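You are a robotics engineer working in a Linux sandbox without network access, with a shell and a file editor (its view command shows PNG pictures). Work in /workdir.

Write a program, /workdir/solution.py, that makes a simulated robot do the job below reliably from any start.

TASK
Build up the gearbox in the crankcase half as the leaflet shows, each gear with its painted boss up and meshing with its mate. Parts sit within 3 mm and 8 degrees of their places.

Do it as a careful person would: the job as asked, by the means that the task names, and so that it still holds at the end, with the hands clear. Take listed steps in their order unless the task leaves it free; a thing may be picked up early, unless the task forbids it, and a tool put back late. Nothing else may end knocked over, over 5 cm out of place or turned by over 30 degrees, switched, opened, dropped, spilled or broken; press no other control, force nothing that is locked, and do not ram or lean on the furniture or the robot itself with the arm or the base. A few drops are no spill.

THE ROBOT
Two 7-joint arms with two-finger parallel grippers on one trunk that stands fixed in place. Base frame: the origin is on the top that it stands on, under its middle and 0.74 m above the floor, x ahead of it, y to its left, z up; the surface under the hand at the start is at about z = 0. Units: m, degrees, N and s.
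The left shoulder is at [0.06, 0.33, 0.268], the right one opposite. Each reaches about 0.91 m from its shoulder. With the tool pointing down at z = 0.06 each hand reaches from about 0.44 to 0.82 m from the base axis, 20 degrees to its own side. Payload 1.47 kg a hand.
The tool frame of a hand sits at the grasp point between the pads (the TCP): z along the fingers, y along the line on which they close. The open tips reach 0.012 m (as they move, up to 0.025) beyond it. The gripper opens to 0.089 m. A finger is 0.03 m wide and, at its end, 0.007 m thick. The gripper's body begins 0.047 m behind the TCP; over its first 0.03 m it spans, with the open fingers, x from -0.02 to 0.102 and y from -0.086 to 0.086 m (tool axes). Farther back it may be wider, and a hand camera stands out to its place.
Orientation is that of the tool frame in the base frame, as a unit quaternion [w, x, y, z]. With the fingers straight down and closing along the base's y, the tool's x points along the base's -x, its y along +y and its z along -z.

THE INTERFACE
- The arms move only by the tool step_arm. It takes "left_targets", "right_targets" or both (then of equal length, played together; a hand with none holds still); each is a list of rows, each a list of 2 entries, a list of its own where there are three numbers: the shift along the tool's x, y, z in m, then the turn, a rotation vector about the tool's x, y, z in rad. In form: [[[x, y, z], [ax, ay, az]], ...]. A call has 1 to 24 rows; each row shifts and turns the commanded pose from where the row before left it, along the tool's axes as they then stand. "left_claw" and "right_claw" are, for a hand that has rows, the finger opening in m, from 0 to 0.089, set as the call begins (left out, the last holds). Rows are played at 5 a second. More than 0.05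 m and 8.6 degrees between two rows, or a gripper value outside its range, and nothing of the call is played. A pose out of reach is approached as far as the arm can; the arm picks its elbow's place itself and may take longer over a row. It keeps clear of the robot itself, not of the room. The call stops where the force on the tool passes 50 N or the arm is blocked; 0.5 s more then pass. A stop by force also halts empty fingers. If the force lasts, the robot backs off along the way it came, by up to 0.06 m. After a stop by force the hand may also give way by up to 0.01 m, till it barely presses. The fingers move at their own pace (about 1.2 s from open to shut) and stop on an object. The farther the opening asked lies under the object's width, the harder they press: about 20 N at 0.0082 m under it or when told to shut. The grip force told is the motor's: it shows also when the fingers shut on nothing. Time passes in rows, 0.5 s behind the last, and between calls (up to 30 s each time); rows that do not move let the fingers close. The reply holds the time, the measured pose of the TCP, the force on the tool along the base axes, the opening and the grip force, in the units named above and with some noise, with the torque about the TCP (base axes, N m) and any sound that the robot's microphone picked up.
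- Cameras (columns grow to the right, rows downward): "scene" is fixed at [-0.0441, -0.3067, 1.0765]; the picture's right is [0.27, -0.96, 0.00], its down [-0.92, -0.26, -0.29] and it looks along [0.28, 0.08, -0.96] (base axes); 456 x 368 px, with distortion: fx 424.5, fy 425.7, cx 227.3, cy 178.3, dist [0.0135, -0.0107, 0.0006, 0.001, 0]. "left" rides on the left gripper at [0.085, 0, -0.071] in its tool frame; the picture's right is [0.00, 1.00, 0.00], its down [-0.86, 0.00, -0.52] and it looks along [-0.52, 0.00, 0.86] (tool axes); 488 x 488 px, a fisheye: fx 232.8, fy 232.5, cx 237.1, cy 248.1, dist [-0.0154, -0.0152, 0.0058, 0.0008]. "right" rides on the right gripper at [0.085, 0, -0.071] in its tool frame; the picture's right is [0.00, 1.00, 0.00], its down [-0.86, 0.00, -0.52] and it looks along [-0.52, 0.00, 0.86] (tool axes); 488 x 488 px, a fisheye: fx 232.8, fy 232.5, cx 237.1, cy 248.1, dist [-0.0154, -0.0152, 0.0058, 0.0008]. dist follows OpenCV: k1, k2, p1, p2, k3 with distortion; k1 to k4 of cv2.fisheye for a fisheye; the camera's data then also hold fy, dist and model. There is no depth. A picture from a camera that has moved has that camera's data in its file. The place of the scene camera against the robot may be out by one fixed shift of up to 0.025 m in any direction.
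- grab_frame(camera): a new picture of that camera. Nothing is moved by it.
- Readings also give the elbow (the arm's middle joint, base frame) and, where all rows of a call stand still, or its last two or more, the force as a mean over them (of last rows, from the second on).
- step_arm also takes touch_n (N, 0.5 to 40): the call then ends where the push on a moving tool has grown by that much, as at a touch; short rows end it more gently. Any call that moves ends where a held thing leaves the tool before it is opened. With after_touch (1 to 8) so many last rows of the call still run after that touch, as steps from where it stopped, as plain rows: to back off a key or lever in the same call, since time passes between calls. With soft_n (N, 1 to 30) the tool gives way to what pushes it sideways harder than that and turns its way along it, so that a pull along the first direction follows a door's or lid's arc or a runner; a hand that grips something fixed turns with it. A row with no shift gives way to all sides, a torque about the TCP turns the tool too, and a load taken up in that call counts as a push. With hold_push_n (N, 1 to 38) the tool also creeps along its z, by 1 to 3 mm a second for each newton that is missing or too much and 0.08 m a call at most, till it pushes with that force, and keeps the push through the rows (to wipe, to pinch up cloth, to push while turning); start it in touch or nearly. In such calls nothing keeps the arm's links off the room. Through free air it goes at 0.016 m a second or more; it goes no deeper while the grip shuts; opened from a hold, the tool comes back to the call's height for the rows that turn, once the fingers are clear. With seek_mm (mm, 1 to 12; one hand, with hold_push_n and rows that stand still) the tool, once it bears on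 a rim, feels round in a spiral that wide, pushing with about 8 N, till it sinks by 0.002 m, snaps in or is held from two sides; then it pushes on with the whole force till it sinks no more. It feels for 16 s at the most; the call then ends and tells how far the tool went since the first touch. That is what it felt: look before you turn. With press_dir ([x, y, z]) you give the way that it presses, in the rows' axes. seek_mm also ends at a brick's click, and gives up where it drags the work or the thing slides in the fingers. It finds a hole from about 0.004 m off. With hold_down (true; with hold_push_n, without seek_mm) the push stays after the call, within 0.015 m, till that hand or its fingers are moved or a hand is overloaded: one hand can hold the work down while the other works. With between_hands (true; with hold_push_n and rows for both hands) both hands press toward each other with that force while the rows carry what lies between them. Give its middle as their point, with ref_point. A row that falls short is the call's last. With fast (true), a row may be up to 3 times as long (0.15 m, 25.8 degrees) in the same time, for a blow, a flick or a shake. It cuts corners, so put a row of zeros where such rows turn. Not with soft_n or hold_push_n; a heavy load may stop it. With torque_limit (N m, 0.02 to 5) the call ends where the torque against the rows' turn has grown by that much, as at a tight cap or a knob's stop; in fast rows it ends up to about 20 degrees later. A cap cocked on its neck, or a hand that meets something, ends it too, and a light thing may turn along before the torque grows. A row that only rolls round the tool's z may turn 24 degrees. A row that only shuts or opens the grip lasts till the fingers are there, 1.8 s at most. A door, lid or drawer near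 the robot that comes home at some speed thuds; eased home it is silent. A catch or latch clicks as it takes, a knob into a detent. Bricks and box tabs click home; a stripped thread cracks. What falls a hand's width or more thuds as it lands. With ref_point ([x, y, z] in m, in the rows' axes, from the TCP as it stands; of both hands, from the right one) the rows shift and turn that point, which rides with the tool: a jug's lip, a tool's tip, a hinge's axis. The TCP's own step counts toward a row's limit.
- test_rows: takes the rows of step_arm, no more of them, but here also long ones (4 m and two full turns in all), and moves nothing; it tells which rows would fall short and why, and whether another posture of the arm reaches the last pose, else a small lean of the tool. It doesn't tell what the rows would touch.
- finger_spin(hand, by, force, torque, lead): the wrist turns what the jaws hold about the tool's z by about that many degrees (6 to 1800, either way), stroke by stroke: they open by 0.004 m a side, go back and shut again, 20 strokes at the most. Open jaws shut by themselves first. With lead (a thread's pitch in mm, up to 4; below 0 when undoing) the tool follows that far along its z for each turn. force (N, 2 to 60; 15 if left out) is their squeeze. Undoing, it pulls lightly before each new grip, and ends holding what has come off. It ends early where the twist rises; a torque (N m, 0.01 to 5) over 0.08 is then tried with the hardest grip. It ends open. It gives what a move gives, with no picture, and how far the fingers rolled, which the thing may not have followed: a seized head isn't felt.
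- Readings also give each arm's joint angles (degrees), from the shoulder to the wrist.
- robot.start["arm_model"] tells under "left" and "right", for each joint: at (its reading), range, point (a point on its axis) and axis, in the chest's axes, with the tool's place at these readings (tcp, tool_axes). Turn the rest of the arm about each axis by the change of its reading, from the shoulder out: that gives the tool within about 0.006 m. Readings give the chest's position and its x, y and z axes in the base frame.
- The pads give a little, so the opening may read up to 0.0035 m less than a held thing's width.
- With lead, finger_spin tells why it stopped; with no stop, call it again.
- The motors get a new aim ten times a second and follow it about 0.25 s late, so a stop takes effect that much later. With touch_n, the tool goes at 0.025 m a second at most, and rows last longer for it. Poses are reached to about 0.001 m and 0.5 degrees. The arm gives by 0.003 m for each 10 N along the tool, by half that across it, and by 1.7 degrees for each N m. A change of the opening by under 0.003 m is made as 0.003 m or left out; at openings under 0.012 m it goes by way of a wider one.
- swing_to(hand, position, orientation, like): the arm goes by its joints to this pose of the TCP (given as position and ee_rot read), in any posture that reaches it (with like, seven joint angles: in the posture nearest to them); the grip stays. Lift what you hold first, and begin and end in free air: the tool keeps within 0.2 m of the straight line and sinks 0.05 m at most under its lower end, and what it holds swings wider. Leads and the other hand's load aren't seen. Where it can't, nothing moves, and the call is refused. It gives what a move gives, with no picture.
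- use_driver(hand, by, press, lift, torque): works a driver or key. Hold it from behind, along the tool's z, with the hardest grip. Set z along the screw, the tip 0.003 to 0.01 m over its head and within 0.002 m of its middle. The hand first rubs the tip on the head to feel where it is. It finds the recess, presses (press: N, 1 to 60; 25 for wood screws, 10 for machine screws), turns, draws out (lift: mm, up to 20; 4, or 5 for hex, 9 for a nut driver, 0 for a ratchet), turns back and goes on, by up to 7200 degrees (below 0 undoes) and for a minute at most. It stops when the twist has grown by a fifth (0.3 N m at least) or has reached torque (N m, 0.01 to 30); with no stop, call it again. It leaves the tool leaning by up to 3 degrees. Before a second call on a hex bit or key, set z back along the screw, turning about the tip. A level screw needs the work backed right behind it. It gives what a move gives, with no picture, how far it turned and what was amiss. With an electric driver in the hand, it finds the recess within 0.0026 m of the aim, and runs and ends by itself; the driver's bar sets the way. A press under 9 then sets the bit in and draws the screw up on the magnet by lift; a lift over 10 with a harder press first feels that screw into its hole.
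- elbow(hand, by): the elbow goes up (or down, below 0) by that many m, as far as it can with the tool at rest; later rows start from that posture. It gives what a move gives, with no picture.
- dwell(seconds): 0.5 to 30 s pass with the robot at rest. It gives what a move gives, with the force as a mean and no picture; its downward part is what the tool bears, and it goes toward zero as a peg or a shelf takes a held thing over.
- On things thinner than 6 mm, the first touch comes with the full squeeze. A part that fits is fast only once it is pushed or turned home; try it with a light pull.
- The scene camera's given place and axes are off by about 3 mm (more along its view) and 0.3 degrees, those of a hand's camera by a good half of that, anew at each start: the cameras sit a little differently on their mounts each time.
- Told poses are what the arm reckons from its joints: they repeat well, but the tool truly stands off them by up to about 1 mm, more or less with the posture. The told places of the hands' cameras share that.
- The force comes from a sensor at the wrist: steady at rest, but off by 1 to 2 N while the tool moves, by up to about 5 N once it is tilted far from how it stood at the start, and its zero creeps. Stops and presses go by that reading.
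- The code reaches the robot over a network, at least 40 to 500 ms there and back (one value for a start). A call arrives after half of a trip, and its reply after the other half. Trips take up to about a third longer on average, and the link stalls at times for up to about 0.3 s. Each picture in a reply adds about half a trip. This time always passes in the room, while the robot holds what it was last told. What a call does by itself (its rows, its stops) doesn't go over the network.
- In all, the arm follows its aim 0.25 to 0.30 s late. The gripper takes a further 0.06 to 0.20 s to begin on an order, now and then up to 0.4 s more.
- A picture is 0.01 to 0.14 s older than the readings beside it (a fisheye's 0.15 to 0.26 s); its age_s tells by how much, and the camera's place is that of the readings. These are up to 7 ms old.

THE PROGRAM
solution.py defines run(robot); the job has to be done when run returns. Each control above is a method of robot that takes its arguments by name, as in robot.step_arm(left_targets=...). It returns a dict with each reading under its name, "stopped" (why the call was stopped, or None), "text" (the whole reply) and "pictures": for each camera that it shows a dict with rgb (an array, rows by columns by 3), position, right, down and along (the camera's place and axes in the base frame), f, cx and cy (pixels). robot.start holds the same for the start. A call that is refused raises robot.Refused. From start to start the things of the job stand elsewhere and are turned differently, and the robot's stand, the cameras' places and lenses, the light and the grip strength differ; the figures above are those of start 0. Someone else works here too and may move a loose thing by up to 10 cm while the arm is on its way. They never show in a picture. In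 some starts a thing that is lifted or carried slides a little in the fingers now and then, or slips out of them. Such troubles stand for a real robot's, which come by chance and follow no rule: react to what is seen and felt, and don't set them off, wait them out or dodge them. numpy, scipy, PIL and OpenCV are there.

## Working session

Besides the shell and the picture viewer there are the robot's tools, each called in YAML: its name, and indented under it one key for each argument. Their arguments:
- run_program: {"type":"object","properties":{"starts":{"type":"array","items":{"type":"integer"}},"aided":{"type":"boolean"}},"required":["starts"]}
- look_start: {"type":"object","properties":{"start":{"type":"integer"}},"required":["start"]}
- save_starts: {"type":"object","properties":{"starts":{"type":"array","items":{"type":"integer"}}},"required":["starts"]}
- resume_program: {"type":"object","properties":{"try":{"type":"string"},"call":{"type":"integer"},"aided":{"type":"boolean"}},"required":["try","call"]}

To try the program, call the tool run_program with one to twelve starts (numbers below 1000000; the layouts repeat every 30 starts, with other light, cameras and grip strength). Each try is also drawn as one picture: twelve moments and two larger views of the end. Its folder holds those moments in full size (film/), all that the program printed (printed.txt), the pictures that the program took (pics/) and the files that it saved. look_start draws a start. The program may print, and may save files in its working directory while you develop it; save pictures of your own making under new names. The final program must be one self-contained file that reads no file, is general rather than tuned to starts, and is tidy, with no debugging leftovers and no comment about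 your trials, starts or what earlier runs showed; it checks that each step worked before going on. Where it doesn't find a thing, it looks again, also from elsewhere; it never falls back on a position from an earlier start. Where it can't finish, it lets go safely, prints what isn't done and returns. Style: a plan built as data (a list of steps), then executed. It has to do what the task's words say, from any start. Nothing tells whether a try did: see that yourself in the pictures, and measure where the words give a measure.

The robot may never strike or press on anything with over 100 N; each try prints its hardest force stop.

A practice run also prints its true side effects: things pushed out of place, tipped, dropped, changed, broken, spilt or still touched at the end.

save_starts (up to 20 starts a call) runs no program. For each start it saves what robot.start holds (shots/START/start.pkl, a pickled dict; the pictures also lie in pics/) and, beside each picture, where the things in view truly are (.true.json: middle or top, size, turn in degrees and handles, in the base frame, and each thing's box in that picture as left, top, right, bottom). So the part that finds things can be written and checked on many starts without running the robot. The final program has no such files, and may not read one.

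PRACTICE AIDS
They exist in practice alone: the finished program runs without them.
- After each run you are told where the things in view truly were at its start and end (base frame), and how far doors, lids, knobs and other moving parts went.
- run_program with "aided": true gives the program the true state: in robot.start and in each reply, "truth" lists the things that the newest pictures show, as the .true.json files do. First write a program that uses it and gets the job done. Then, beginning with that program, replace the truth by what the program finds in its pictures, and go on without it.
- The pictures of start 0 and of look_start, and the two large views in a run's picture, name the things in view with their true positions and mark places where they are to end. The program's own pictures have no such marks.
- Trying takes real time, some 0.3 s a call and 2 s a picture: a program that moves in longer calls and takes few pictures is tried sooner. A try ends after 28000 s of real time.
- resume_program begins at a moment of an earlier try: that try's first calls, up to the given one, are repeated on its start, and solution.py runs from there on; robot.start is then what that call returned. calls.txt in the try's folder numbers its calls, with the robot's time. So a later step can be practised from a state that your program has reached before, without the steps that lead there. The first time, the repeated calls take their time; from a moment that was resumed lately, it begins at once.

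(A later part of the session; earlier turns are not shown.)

run_program:
  starts: [1,2,3,5,6,7,8,9,10,11,12,14]
  aided: true

```text
start 1: the program ran to its end; ended at 92 s after 48 calls; force stops 0; side effects: none; picture: runs/011_start1/film.png
truly, at the start (base frame, m): shaft bearing middle [0.085, -0.055, 0.006], turned 118.0 degrees; shaft bearing middle [0.169, 0.051, 0.018], turned 86.0 degrees; main shaft middle [0.411, 0.185, 0.065], turned -90.0 degrees; lay shaft middle [0.411, 0.235, 0.065], turned -90.0 degrees; white marked lay gear middle [0.398, -0.23, 0.02], turned -90.0 degrees; red marked main gear middle [0.329, 0.22, 0.02], turned 177.0 degrees; red marked lay gear middle [0.408, -0.362, 0.02], turned 116.0 degrees; yellow marked main gear middle [0.466, 0.292, 0.014], turned 160.0 degrees; yellow marked lay gear middle [0.308, -0.23, 0.02], turned -90.0 degrees; blue marked main gear middle [0.349, 0.321, 0.02], turned -4.0 degrees; blue marked lay gear middle [0.329, -0.301, 0.02], turned -172.0 degrees; thrust washer middle [0.248, 0.19, 0.021], turned -90.0 degrees; thrust washer middle [0.248, 0.25, 0.021], turned -90.0 degrees; shift drum middle [0.273, 0.214, 0.058], turned 41.0 degrees; kick start spindle middle [0.411, 0.338, 0.062], turned -90.0 degrees; oil strainer middle [0.193, -0.23, 0.029], turned -90.0 degrees
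truly, at the end (base frame, m): shaft bearing middle [0.085, -0.055, 0.006], turned 118.0 degrees; shaft bearing middle [0.169, 0.051, 0.018], turned 86.0 degrees; main shaft middle [0.411, 0.185, 0.065], turned -90.0 degrees; lay shaft middle [0.411, 0.235, 0.065], turned -90.0 degrees; white marked lay gear middle [0.398, -0.23, 0.02], turned -90.0 degrees; red marked main gear middle [0.329, 0.22, 0.02], turned 177.0 degrees; red marked lay gear middle [0.408, -0.362, 0.02], turned 116.0 degrees; yellow marked main gear middle [0.466, 0.292, 0.014], turned 160.0 degrees; yellow marked lay gear middle [0.308, -0.23, 0.02], turned -90.0 degrees; blue marked main gear middle [0.349, 0.321, 0.02], turned -4.0 degrees; blue marked lay gear middle [0.329, -0.301, 0.02], turned -172.0 degrees; thrust washer middle [0.248, 0.19, 0.021], turned -90.0 degrees; thrust washer middle [0.248, 0.25, 0.021], turned -90.0 degrees; shift drum middle [0.273, 0.214, 0.058], turned 41.0 degrees; kick start spindle middle [0.411, 0.338, 0.062], turned -90.0 degrees; oil strainer middle [0.193, -0.23, 0.029], turned -90.0 degrees

start 2: the program ran to its end; ended at 74 s after 48 calls; force stops 0; side effects: none; picture: runs/011_start2/film.png
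truly, at the start (base frame, m): shaft bearing middle [0.196, -0.018, 0.018], turned 24.0 degrees; shaft bearing middle [0.241, 0.333, 0.018], turned 20.0 degrees; main shaft middle [0.398, 0.381, 0.064], turned 65.0 degrees; lay shaft middle [0.462, 0.285, 0.065], turned -90.0 degrees; white marked lay gear middle [0.446, -0.159, 0.02], turned -30.0 degrees; red marked main gear middle [0.425, 0.22, 0.02], turned 89.0 degrees; red marked lay gear middle [0.511, -0.303, 0.016], turned 118.0 degrees; yellow marked main gear middle [0.379, 0.305, 0.02], turned -80.0 degrees; yellow marked lay gear middle [0.347, -0.186, 0.02], turned -147.0 degrees; blue marked main gear middle [0.311, 0.394, 0.02], turned -20.0 degrees; blue marked lay gear middle [0.414, -0.306, 0.02], turned 168.0 degrees; thrust washer middle [0.298, 0.24, 0.021], turned -90.0 degrees; thrust washer middle [0.298, 0.3, 0.021], turned -90.0 degrees; shift drum middle [0.321, 0.246, 0.058], turned 86.0 degrees; kick start spindle middle [0.389, 0.362, 0.026], turned -108.0 degrees; oil strainer middle [0.243, -0.18, 0.029], turned -90.0 degrees
truly, at the end (base frame, m): shaft bearing middle [0.196, -0.018, 0.018], turned 24.0 degrees; shaft bearing middle [0.241, 0.333, 0.018], turned 20.0 degrees; main shaft middle [0.398, 0.381, 0.064], turned 65.0 degrees; lay shaft middle [0.462, 0.285, 0.065], turned -90.0 degrees; white marked lay gear middle [0.446, -0.159, 0.02], turned -30.0 degrees; red marked main gear middle [0.425, 0.22, 0.02], turned 89.0 degrees; red marked lay gear middle [0.511, -0.303, 0.016], turned 118.0 degrees; yellow marked main gear middle [0.379, 0.305, 0.02], turned -80.0 degrees; yellow marked lay gear middle [0.347, -0.186, 0.02], turned -147.0 degrees; blue marked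 main gear middle [0.311, 0.394, 0.02], turned -20.0 degrees; blue marked lay gear middle [0.414, -0.306, 0.02], turned 168.0 degrees; thrust washer middle [0.298, 0.24, 0.021], turned -90.0 degrees; thrust washer middle [0.298, 0.3, 0.021], turned -90.0 degrees; shift drum middle [0.321, 0.246, 0.058], turned 86.0 degrees; kick start spindle middle [0.389, 0.362, 0.026], turned -108.0 degrees; oil strainer middle [0.243, -0.18, 0.029], turned -90.0 degrees

start 3: the program ran to its end; ended at 80 s after 48 calls; force stops 0; side effects: none; picture: runs/011_start3/film.png
truly, at the start (base frame, m): shaft bearing middle [0.09, 0.003, 0.006], turned -155.0 degrees; shaft bearing middle [0.162, -0.014, 0.018], turned 85.0 degrees; main shaft middle [0.446, 0.349, 0.064], turned 27.0 degrees; lay shaft middle [0.411, 0.235, 0.065], turned -90.0 degrees; white marked lay gear middle [0.398, -0.23, 0.02], turned -90.0 degrees; red marked main gear middle [0.467, 0.292, 0.008], turned -89.0 degrees; red marked lay gear middle [0.443, -0.323, 0.02], turned 117.0 degrees; yellow marked main gear middle [0.345, 0.327, 0.02], turned -27.0 degrees; yellow marked lay gear middle [0.308, -0.23, 0.02], turned -90.0 degrees; blue marked main gear middle [0.254, 0.347, 0.02], turned -107.0 degrees; blue marked lay gear middle [0.288, -0.348, 0.02], turned 76.0 degrees; thrust washer middle [0.248, 0.19, 0.021], turned -90.0 degrees; thrust washer middle [0.248, 0.25, 0.021], turned -90.0 degrees; shift drum middle [0.298, 0.208, 0.058], turned 36.0 degrees; kick start spindle middle [0.285, 0.283, 0.056], turned -21.0 degrees; oil strainer middle [0.193, -0.23, 0.029], turned -90.0 degrees
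truly, at the end (base frame, m): shaft bearing middle [0.09, 0.003, 0.006], turned -155.0 degrees; shaft bearing middle [0.162, -0.014, 0.018], turned 85.0 degrees; main shaft middle [0.446, 0.349, 0.064], turned 27.0 degrees; lay shaft middle [0.411, 0.235, 0.065], turned -90.0 degrees; white marked lay gear middle [0.398, -0.23, 0.02], turned -90.0 degrees; red marked main gear middle [0.467, 0.292, 0.008], turned -89.0 degrees; red marked lay gear middle [0.443, -0.323, 0.02], turned 117.0 degrees; yellow marked main gear middle [0.345, 0.327, 0.02], turned -27.0 degrees; yellow marked lay gear middle [0.308, -0.23, 0.02], turned -90.0 degrees; blue marked main gear middle [0.254, 0.347, 0.02], turned -107.0 degrees; blue marked lay gear middle [0.288, -0.348, 0.02], turned 76.0 degrees; thrust washer middle [0.248, 0.19, 0.021], turned -90.0 degrees; thrust washer middle [0.248, 0.25, 0.021], turned -90.0 degrees; shift drum middle [0.298, 0.208, 0.058], turned 36.0 degrees; kick start spindle middle [0.285, 0.283, 0.056], turned -21.0 degrees; oil strainer middle [0.193, -0.23, 0.029], turned -90.0 degrees

start 5: the program ran to its end; ended at 75 s after 48 calls; force stops 0; side effects: none; picture: runs/011_start5/film.png
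truly, at the start (base frame, m): shaft bearing middle [0.141, 0.199, 0.018], turned 85.0 degrees; shaft bearing middle [0.163, 0.487, 0.018], turned 2.0 degrees; main shaft middle [0.439, 0.44, 0.064], turned 24.0 degrees; lay shaft middle [0.412, 0.385, 0.065], turned -90.0 degrees; white marked lay gear middle [0.398, -0.08, 0.02], turned -90.0 degrees; red marked main gear middle [0.333, 0.335, 0.02], turned -90.0 degrees; red marked lay gear middle [0.46, -0.192, 0.017], turned 26.0 degrees; yellow marked main gear middle [0.352, 0.419, 0.02], turned -128.0 degrees; yellow marked lay gear middle [0.317, -0.102, 0.02], turned 59.0 degrees; blue marked main gear middle [0.358, 0.504, 0.02], turned -178.0 degrees; blue marked lay gear middle [0.304, -0.196, 0.02], turned -177.0 degrees; thrust washer middle [0.248, 0.34, 0.021], turned -90.0 degrees; thrust washer middle [0.248, 0.4, 0.021], turned -90.0 degrees; shift drum middle [0.251, 0.469, 0.058], turned -147.0 degrees; kick start spindle middle [0.283, 0.349, 0.056], turned 62.0 degrees; oil strainer middle [0.193, -0.08, 0.029], turned -90.0 degrees
truly, at the end (base frame, m): shaft bearing middle [0.141, 0.199, 0.018], turned 85.0 degrees; shaft bearing middle [0.163, 0.487, 0.018], turned 2.0 degrees; main shaft middle [0.439, 0.44, 0.064], turned 24.0 degrees; lay shaft middle [0.412, 0.385, 0.065], turned -90.0 degrees; white marked lay gear middle [0.398, -0.08, 0.02], turned -90.0 degrees; red marked main gear middle [0.333, 0.335, 0.02], turned -90.0 degrees; red marked lay gear middle [0.46, -0.192, 0.017], turned 26.0 degrees; yellow marked main gear middle [0.352, 0.419, 0.02], turned -128.0 degrees; yellow marked lay gear middle [0.317, -0.102, 0.02], turned 59.0 degrees; blue marked main gear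 middle [0.358, 0.504, 0.02], turned -178.0 degrees; blue marked lay gear middle [0.304, -0.196, 0.02], turned -177.0 degrees; thrust washer middle [0.248, 0.34, 0.021], turned -90.0 degrees; thrust washer middle [0.248, 0.4, 0.021], turned -90.0 degrees; shift drum middle [0.251, 0.469, 0.058], turned -147.0 degrees; kick start spindle middle [0.283, 0.349, 0.056], turned 62.0 degrees; oil strainer middle [0.193, -0.08, 0.029], turned -90.0 degrees
left 3 None [ 22. -20.  -5.] [ -5.3 -87.8  21.1 166.3  21.7 100.7  26.9]

start 6: the program ran to its end; ended at 69 s after 48 calls; force stops 0; side effects: none; picture: runs/011_start6/film.png
truly, at the start (base frame, m): shaft bearing middle [0.217, 0.35, 0.018], turned 69.0 degrees; shaft bearing middle [0.18, -0.032, 0.018], turned -58.0 degrees; main shaft middle [0.462, 0.236, 0.052], turned -38.0 degrees; lay shaft middle [0.411, 0.235, 0.065], turned -90.0 degrees; white marked lay gear middle [0.398, -0.23, 0.02], turned -90.0 degrees; red marked main gear middle [0.346, 0.201, 0.02], turned 86.0 degrees; red marked lay gear middle [0.398, -0.325, 0.02], turned -90.0 degrees; yellow marked main gear middle [0.333, 0.26, 0.02], turned -90.0 degrees; yellow marked lay gear middle [0.309, -0.207, 0.02], turned -126.0 degrees; blue marked main gear middle [0.353, 0.345, 0.02], turned -169.0 degrees; blue marked lay gear middle [0.331, -0.336, 0.02], turned 95.0 degrees; thrust washer middle [0.248, 0.19, 0.021], turned -90.0 degrees; thrust washer middle [0.248, 0.253, 0.021], turned -90.0 degrees; shift drum middle [0.465, 0.289, 0.046], turned 178.0 degrees; kick start spindle middle [0.249, 0.231, 0.064], turned 146.0 degrees; oil strainer middle [0.193, -0.23, 0.029], turned -90.0 degrees
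truly, at the end (base frame, m): shaft bearing middle [0.217, 0.35, 0.018], turned 69.0 degrees; shaft bearing middle [0.18, -0.032, 0.018], turned -58.0 degrees; main shaft middle [0.462, 0.236, 0.052], turned -38.0 degrees; lay shaft middle [0.411, 0.235, 0.065], turned -90.0 degrees; white marked lay gear middle [0.398, -0.23, 0.02], turned -90.0 degrees; red marked main gear middle [0.346, 0.201, 0.02], turned 86.0 degrees; red marked lay gear middle [0.398, -0.325, 0.02], turned -90.0 degrees; yellow marked main gear middle [0.333, 0.26, 0.02], turned -90.0 degrees; yellow marked lay gear middle [0.309, -0.207, 0.02], turned -126.0 degrees; blue marked main gear middle [0.353, 0.345, 0.02], turned -169.0 degrees; blue marked lay gear middle [0.331, -0.336, 0.02], turned 95.0 degrees; thrust washer middle [0.248, 0.19, 0.021], turned -90.0 degrees; thrust washer middle [0.248, 0.253, 0.021], turned -90.0 degrees; shift drum middle [0.465, 0.289, 0.046], turned 178.0 degrees; kick start spindle middle [0.249, 0.231, 0.064], turned 146.0 degrees; oil strainer middle [0.193, -0.23, 0.029], turned -90.0 degrees
right 0 None [-5.  0. -2.] [ 58.3 -14.9  -6.2 139.1  -2.   55.7 -47.1]

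start 7: the program ran to its end; ended at 67 s after 48 calls; force stops 0; side effects: none; picture: runs/011_start7/film.png
truly, at the start (base frame, m): shaft bearing middle [0.203, 0.383, 0.018], turned 157.0 degrees; shaft bearing middle [0.186, 0.141, 0.018], turned -110.0 degrees; main shaft middle [0.365, 0.317, 0.064], turned 81.0 degrees; lay shaft middle [0.411, 0.285, 0.065], turned -90.0 degrees; white marked lay gear middle [0.416, -0.176, 0.02], turned 11.0 degrees; red marked main gear middle [0.367, 0.222, 0.02], turned 26.0 degrees; red marked lay gear middle [0.3, -0.312, 0.02], turned -10.0 degrees; yellow marked main gear middle [0.302, 0.291, 0.02], turned -114.0 degrees; yellow marked lay gear middle [0.308, -0.18, 0.02], turned -90.0 degrees; blue marked main gear middle [0.333, 0.385, 0.02], turned -90.0 degrees; blue marked lay gear middle [0.287, -0.243, 0.02], turned -92.0 degrees; thrust washer middle [0.248, 0.24, 0.021], turned -90.0 degrees; thrust washer middle [0.248, 0.3, 0.021], turned -90.0 degrees; shift drum middle [0.264, 0.369, 0.058], turned 119.0 degrees; kick start spindle middle [0.311, 0.22, 0.026], turned -89.0 degrees; oil strainer middle [0.193, -0.18, 0.029], turned -90.0 degrees
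truly, at the end (base frame, m): shaft bearing middle [0.203, 0.383, 0.018], turned 157.0 degrees; shaft bearing middle [0.186, 0.141, 0.018], turned -110.0 degrees; main shaft middle [0.365, 0.317, 0.064], turned 81.0 degrees; lay shaft middle [0.411, 0.285, 0.065], turned -90.0 degrees; white marked lay gear middle [0.416, -0.176, 0.02], turned 11.0 degrees; red marked main gear middle [0.367, 0.222, 0.02], turned 26.0 degrees; red marked lay gear middle [0.3, -0.312, 0.02], turned -10.0 degrees; yellow marked main gear middle [0.302, 0.291, 0.02], turned -114.0 degrees; yellow marked lay gear middle [0.308, -0.18, 0.02], turned -90.0 degrees; blue marked main gear middle [0.333, 0.385, 0.02], turned -90.0 degrees; blue marked lay gear middle [0.287, -0.243, 0.02], turned -92.0 degrees; thrust washer middle [0.248, 0.24, 0.021], turned -90.0 degrees; thrust washer middle [0.248, 0.3, 0.021], turned -90.0 degrees; shift drum middle [0.264, 0.369, 0.058], turned 119.0 degrees; kick start spindle middle [0.311, 0.22, 0.026], turned -89.0 degrees; oil strainer middle [0.193, -0.18, 0.029], turned -90.0 degrees

start 8: the program ran to its end; ended at 78 s after 48 calls; force stops 0; side effects: none; picture: runs/011_start8/film.png
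truly, at the start (base frame, m): shaft bearing middle [0.244, 0.055, 0.018], turned 8.0 degrees; shaft bearing middle [0.078, 0.195, 0.006], turned 75.0 degrees; main shaft middle [0.461, 0.235, 0.065], turned -90.0 degrees; lay shaft middle [0.462, 0.285, 0.065], turned -90.0 degrees; white marked lay gear middle [0.468, -0.186, 0.02], turned 96.0 degrees; red marked main gear middle [0.351, 0.229, 0.02], turned 81.0 degrees; red marked lay gear middle [0.486, -0.291, 0.02], turned -180.0 degrees; yellow marked main gear middle [0.318, 0.399, 0.02], turned -13.0 degrees; yellow marked lay gear middle [0.346, -0.171, 0.02], turned -139.0 degrees; blue marked main gear middle [0.404, 0.326, 0.02], turned 97.0 degrees; blue marked lay gear middle [0.343, -0.26, 0.02], turned -179.0 degrees; thrust washer middle [0.298, 0.24, 0.021], turned -90.0 degrees; thrust washer middle [0.298, 0.3, 0.021], turned -90.0 degrees; shift drum middle [0.317, 0.309, 0.058], turned -71.0 degrees; kick start spindle middle [0.506, 0.376, 0.044], turned -142.0 degrees; oil strainer middle [0.243, -0.18, 0.029], turned -90.0 degrees
truly, at the end (base frame, m): shaft bearing middle [0.244, 0.055, 0.018], turned 8.0 degrees; shaft bearing middle [0.078, 0.195, 0.006], turned 75.0 degrees; main shaft middle [0.461, 0.235, 0.065], turned -90.0 degrees; lay shaft middle [0.462, 0.285, 0.065], turned -90.0 degrees; white marked lay gear middle [0.468, -0.186, 0.02], turned 96.0 degrees; red marked main gear middle [0.351, 0.229, 0.02], turned 81.0 degrees; red marked lay gear middle [0.486, -0.291, 0.02], turned -180.0 degrees; yellow marked main gear middle [0.318, 0.399, 0.02], turned -13.0 degrees; yellow marked lay gear middle [0.346, -0.171, 0.02], turned -139.0 degrees; blue marked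 main gear middle [0.404, 0.326, 0.02], turned 97.0 degrees; blue marked lay gear middle [0.343, -0.26, 0.02], turned -179.0 degrees; thrust washer middle [0.298, 0.24, 0.021], turned -90.0 degrees; thrust washer middle [0.298, 0.3, 0.021], turned -90.0 degrees; shift drum middle [0.317, 0.309, 0.058], turned -71.0 degrees; kick start spindle middle [0.506, 0.376, 0.044], turned -142.0 degrees; oil strainer middle [0.243, -0.18, 0.029], turned -90.0 degrees

start 9: the program ran to its end; ended at 66 s after 47 calls; force stops 0; side effects: none; picture: runs/011_start9/film.png
truly, at the start (base frame, m): shaft bearing middle [0.148, -0.072, 0.006], turned -60.0 degrees; shaft bearing middle [0.24, 0.121, 0.018], turned 149.0 degrees; main shaft middle [0.461, 0.135, 0.065], turned -90.0 degrees; lay shaft middle [0.461, 0.185, 0.065], turned -90.0 degrees; white marked lay gear middle [0.442, -0.294, 0.02], turned 103.0 degrees; red marked main gear middle [0.383, 0.135, 0.02], turned -90.0 degrees; red marked lay gear middle [0.448, -0.375, 0.02], turned -90.0 degrees; yellow marked main gear middle [0.383, 0.21, 0.02], turned -90.0 degrees; yellow marked lay gear middle [0.355, -0.309, 0.02], turned 175.0 degrees; blue marked main gear middle [0.356, 0.285, 0.02], turned 152.0 degrees; blue marked lay gear middle [0.337, -0.427, 0.02], turned 53.0 degrees; thrust washer middle [0.298, 0.14, 0.021], turned -90.0 degrees; thrust washer middle [0.298, 0.2, 0.021], turned -90.0 degrees; shift drum middle [0.511, 0.214, 0.046], turned -143.0 degrees; kick start spindle middle [0.382, 0.283, 0.032], turned 54.0 degrees; oil strainer middle [0.243, -0.28, 0.029], turned -90.0 degrees
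truly, at the end (base frame, m): shaft bearing middle [0.148, -0.072, 0.006], turned -60.0 degrees; shaft bearing middle [0.24, 0.121, 0.018], turned 149.0 degrees; main shaft middle [0.461, 0.135, 0.065], turned -90.0 degrees; lay shaft middle [0.461, 0.185, 0.065], turned -90.0 degrees; white marked lay gear middle [0.442, -0.294, 0.02], turned 103.0 degrees; red marked main gear middle [0.383, 0.135, 0.02], turned -90.0 degrees; red marked lay gear middle [0.448, -0.375, 0.02], turned -90.0 degrees; yellow marked main gear middle [0.383, 0.21, 0.02], turned -90.0 degrees; yellow marked lay gear middle [0.355, -0.309, 0.02], turned 175.0 degrees; blue marked main gear middle [0.356, 0.285, 0.02], turned 152.0 degrees; blue marked lay gear middle [0.337, -0.427, 0.02], turned 53.0 degrees; thrust washer middle [0.298, 0.14, 0.021], turned -90.0 degrees; thrust washer middle [0.298, 0.2, 0.021], turned -90.0 degrees; shift drum middle [0.511, 0.214, 0.046], turned -143.0 degrees; kick start spindle middle [0.382, 0.283, 0.032], turned 54.0 degrees; oil strainer middle [0.243, -0.28, 0.029], turned -90.0 degrees

start 10: the program ran to its end; ended at 79 s after 48 calls; force stops 0; side effects: none; picture: runs/011_start10/film.png
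truly, at the start (base frame, m): shaft bearing middle [0.125, -0.089, 0.012], turned -46.0 degrees; shaft bearing middle [0.21, 0.311, 0.018], turned 45.0 degrees; main shaft middle [0.411, 0.185, 0.065], turned -90.0 degrees; lay shaft middle [0.411, 0.235, 0.065], turned -90.0 degrees; white marked lay gear middle [0.398, -0.23, 0.02], turned -90.0 degrees; red marked main gear middle [0.3, 0.19, 0.02], turned -75.0 degrees; red marked lay gear middle [0.417, -0.315, 0.02], turned 121.0 degrees; yellow marked main gear middle [0.333, 0.26, 0.02], turned -90.0 degrees; yellow marked lay gear middle [0.314, -0.187, 0.02], turned 86.0 degrees; blue marked main gear middle [0.333, 0.335, 0.02], turned -90.0 degrees; blue marked lay gear middle [0.307, -0.366, 0.02], turned -148.0 degrees; thrust washer middle [0.248, 0.19, 0.021], turned -90.0 degrees; thrust washer middle [0.248, 0.25, 0.021], turned -90.0 degrees; shift drum middle [0.46, 0.275, 0.046], turned 127.0 degrees; kick start spindle middle [0.273, 0.259, 0.056], turned 73.0 degrees; oil strainer middle [0.193, -0.23, 0.029], turned -90.0 degrees
truly, at the end (base frame, m): shaft bearing middle [0.125, -0.089, 0.012], turned -46.0 degrees; shaft bearing middle [0.21, 0.311, 0.018], turned 45.0 degrees; main shaft middle [0.411, 0.185, 0.065], turned -90.0 degrees; lay shaft middle [0.411, 0.235, 0.065], turned -90.0 degrees; white marked lay gear middle [0.398, -0.23, 0.02], turned -90.0 degrees; red marked main gear middle [0.3, 0.19, 0.02], turned -75.0 degrees; red marked lay gear middle [0.417, -0.315, 0.02], turned 121.0 degrees; yellow marked main gear middle [0.333, 0.26, 0.02], turned -90.0 degrees; yellow marked lay gear middle [0.314, -0.187, 0.02], turned 86.0 degrees; blue marked main gear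 middle [0.333, 0.335, 0.02], turned -90.0 degrees; blue marked lay gear middle [0.307, -0.366, 0.02], turned -148.0 degrees; thrust washer middle [0.248, 0.19, 0.021], turned -90.0 degrees; thrust washer middle [0.248, 0.25, 0.021], turned -90.0 degrees; shift drum middle [0.46, 0.275, 0.046], turned 127.0 degrees; kick start spindle middle [0.273, 0.259, 0.056], turned 73.0 degrees; oil strainer middle [0.193, -0.23, 0.029], turned -90.0 degrees

start 11: the program ran to its end; ended at 69 s after 48 calls; force stops 0; side effects: none; picture: runs/011_start11/film.png
truly, at the start (base frame, m): shaft bearing middle [0.103, -0.046, 0.006], turned 118.0 degrees; shaft bearing middle [0.231, 0.007, 0.018], turned -27.0 degrees; main shaft middle [0.302, 0.255, 0.064], turned -59.0 degrees; lay shaft middle [0.461, 0.185, 0.065], turned -90.0 degrees; white marked lay gear middle [0.457, -0.26, 0.02], turned 141.0 degrees; red marked main gear middle [0.4, 0.136, 0.02], turned -143.0 degrees; red marked lay gear middle [0.496, -0.375, 0.02], turned 22.0 degrees; yellow marked main gear middle [0.383, 0.21, 0.02], turned -90.0 degrees; yellow marked lay gear middle [0.358, -0.28, 0.02], turned -90.0 degrees; blue marked main gear middle [0.392, 0.3, 0.02], turned 59.0 degrees; blue marked lay gear middle [0.384, -0.409, 0.02], turned 175.0 degrees; thrust washer middle [0.298, 0.14, 0.021], turned -90.0 degrees; thrust washer middle [0.298, 0.2, 0.021], turned -90.0 degrees; shift drum middle [0.323, 0.198, 0.058], turned -96.0 degrees; kick start spindle middle [0.517, 0.265, 0.044], turned -171.0 degrees; oil strainer middle [0.243, -0.28, 0.029], turned -90.0 degrees
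truly, at the end (base frame, m): shaft bearing middle [0.103, -0.046, 0.006], turned 118.0 degrees; shaft bearing middle [0.231, 0.007, 0.018], turned -27.0 degrees; main shaft middle [0.302, 0.255, 0.064], turned -59.0 degrees; lay shaft middle [0.461, 0.185, 0.065], turned -90.0 degrees; white marked lay gear middle [0.457, -0.26, 0.02], turned 141.0 degrees; red marked main gear middle [0.4, 0.136, 0.02], turned -143.0 degrees; red marked lay gear middle [0.496, -0.375, 0.02], turned 22.0 degrees; yellow marked main gear middle [0.383, 0.21, 0.02], turned -90.0 degrees; yellow marked lay gear middle [0.358, -0.28, 0.02], turned -90.0 degrees; blue marked main gear middle [0.392, 0.3, 0.02], turned 59.0 degrees; blue marked lay gear middle [0.384, -0.409, 0.02], turned 175.0 degrees; thrust washer middle [0.298, 0.14, 0.021], turned -90.0 degrees; thrust washer middle [0.298, 0.2, 0.021], turned -90.0 degrees; shift drum middle [0.323, 0.198, 0.058], turned -96.0 degrees; kick start spindle middle [0.517, 0.265, 0.044], turned -171.0 degrees; oil strainer middle [0.243, -0.28, 0.029], turned -90.0 degrees

start 12: the program ran to its end; ended at 89 s after 48 calls; force stops 0; side effects: none; picture: runs/011_start12/film.png
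truly, at the start (base frame, m): shaft bearing middle [0.094, -0.09, 0.006], turned -138.0 degrees; shaft bearing middle [0.166, 0.202, 0.018], turned 24.0 degrees; main shaft middle [0.466, 0.254, 0.052], turned 168.0 degrees; lay shaft middle [0.411, 0.235, 0.065], turned -90.0 degrees; white marked lay gear middle [0.405, -0.205, 0.02], turned -162.0 degrees; red marked main gear middle [0.251, 0.302, 0.02], turned -40.0 degrees; red marked lay gear middle [0.435, -0.374, 0.02], turned 108.0 degrees; yellow marked main gear middle [0.333, 0.26, 0.02], turned -90.0 degrees; yellow marked lay gear middle [0.308, -0.23, 0.02], turned -90.0 degrees; blue marked main gear middle [0.319, 0.338, 0.02], turned 71.0 degrees; blue marked lay gear middle [0.283, -0.362, 0.02], turned -124.0 degrees; thrust washer middle [0.248, 0.19, 0.021], turned -90.0 degrees; thrust washer middle [0.248, 0.25, 0.021], turned -90.0 degrees; shift drum middle [0.288, 0.184, 0.058], turned 159.0 degrees; kick start spindle middle [0.411, 0.338, 0.062], turned -90.0 degrees; oil strainer middle [0.193, -0.23, 0.029], turned -90.0 degrees
truly, at the end (base frame, m): shaft bearing middle [0.094, -0.09, 0.006], turned -138.0 degrees; shaft bearing middle [0.166, 0.202, 0.018], turned 24.0 degrees; main shaft middle [0.466, 0.254, 0.052], turned 168.0 degrees; lay shaft middle [0.411, 0.235, 0.065], turned -90.0 degrees; white marked lay gear middle [0.405, -0.205, 0.02], turned -162.0 degrees; red marked main gear middle [0.251, 0.302, 0.02], turned -40.0 degrees; red marked lay gear middle [0.435, -0.374, 0.02], turned 108.0 degrees; yellow marked main gear middle [0.333, 0.26, 0.02], turned -90.0 degrees; yellow marked lay gear middle [0.308, -0.23, 0.02], turned -90.0 degrees; blue marked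 main gear middle [0.319, 0.338, 0.02], turned 71.0 degrees; blue marked lay gear middle [0.283, -0.362, 0.02], turned -124.0 degrees; thrust washer middle [0.248, 0.19, 0.021], turned -90.0 degrees; thrust washer middle [0.248, 0.25, 0.021], turned -90.0 degrees; shift drum middle [0.288, 0.184, 0.058], turned 159.0 degrees; kick start spindle middle [0.411, 0.338, 0.062], turned -90.0 degrees; oil strainer middle [0.193, -0.23, 0.029], turned -90.0 degrees

start 14: the program ran to its end; ended at 65 s after 48 calls; force stops 0; side effects: none; picture: runs/011_start14/film.png
truly, at the start (base frame, m): shaft bearing middle [0.229, 0.102, 0.018], turned -3.0 degrees; shaft bearing middle [0.204, 0.18, 0.018], turned 114.0 degrees; main shaft middle [0.494, 0.175, 0.064], turned 85.0 degrees; lay shaft middle [0.461, 0.235, 0.065], turned -90.0 degrees; white marked lay gear middle [0.448, -0.23, 0.02], turned -90.0 degrees; red marked main gear middle [0.414, 0.173, 0.02], turned -144.0 degrees; red marked lay gear middle [0.448, -0.367, 0.02], turned 111.0 degrees; yellow marked main gear middle [0.399, 0.253, 0.02], turned -118.0 degrees; yellow marked lay gear middle [0.359, -0.207, 0.02], turned 167.0 degrees; blue marked main gear middle [0.375, 0.354, 0.02], turned -157.0 degrees; blue marked lay gear middle [0.366, -0.299, 0.02], turned 86.0 degrees; thrust washer middle [0.298, 0.19, 0.021], turned -90.0 degrees; thrust washer middle [0.298, 0.25, 0.021], turned -90.0 degrees; shift drum middle [0.323, 0.245, 0.058], turned 37.0 degrees; kick start spindle middle [0.512, 0.275, 0.044], turned 156.0 degrees; oil strainer middle [0.243, -0.23, 0.029], turned -90.0 degrees
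truly, at the end (base frame, m): shaft bearing middle [0.229, 0.102, 0.018], turned -3.0 degrees; shaft bearing middle [0.204, 0.18, 0.018], turned 114.0 degrees; main shaft middle [0.494, 0.175, 0.064], turned 85.0 degrees; lay shaft middle [0.461, 0.235, 0.065], turned -90.0 degrees; white marked lay gear middle [0.448, -0.23, 0.02], turned -90.0 degrees; red marked main gear middle [0.414, 0.173, 0.02], turned -144.0 degrees; red marked lay gear middle [0.448, -0.367, 0.02], turned 111.0 degrees; yellow marked main gear middle [0.399, 0.253, 0.02], turned -118.0 degrees; yellow marked lay gear middle [0.359, -0.207, 0.02], turned 167.0 degrees; blue marked main gear middle [0.375, 0.354, 0.02], turned -157.0 degrees; blue marked lay gear middle [0.366, -0.299, 0.02], turned 86.0 degrees; thrust washer middle [0.298, 0.19, 0.021], turned -90.0 degrees; thrust washer middle [0.298, 0.25, 0.021], turned -90.0 degrees; shift drum middle [0.323, 0.245, 0.058], turned 37.0 degrees; kick start spindle middle [0.512, 0.275, 0.044], turned 156.0 degrees; oil strainer middle [0.243, -0.23, 0.029], turned -90.0 degrees
```

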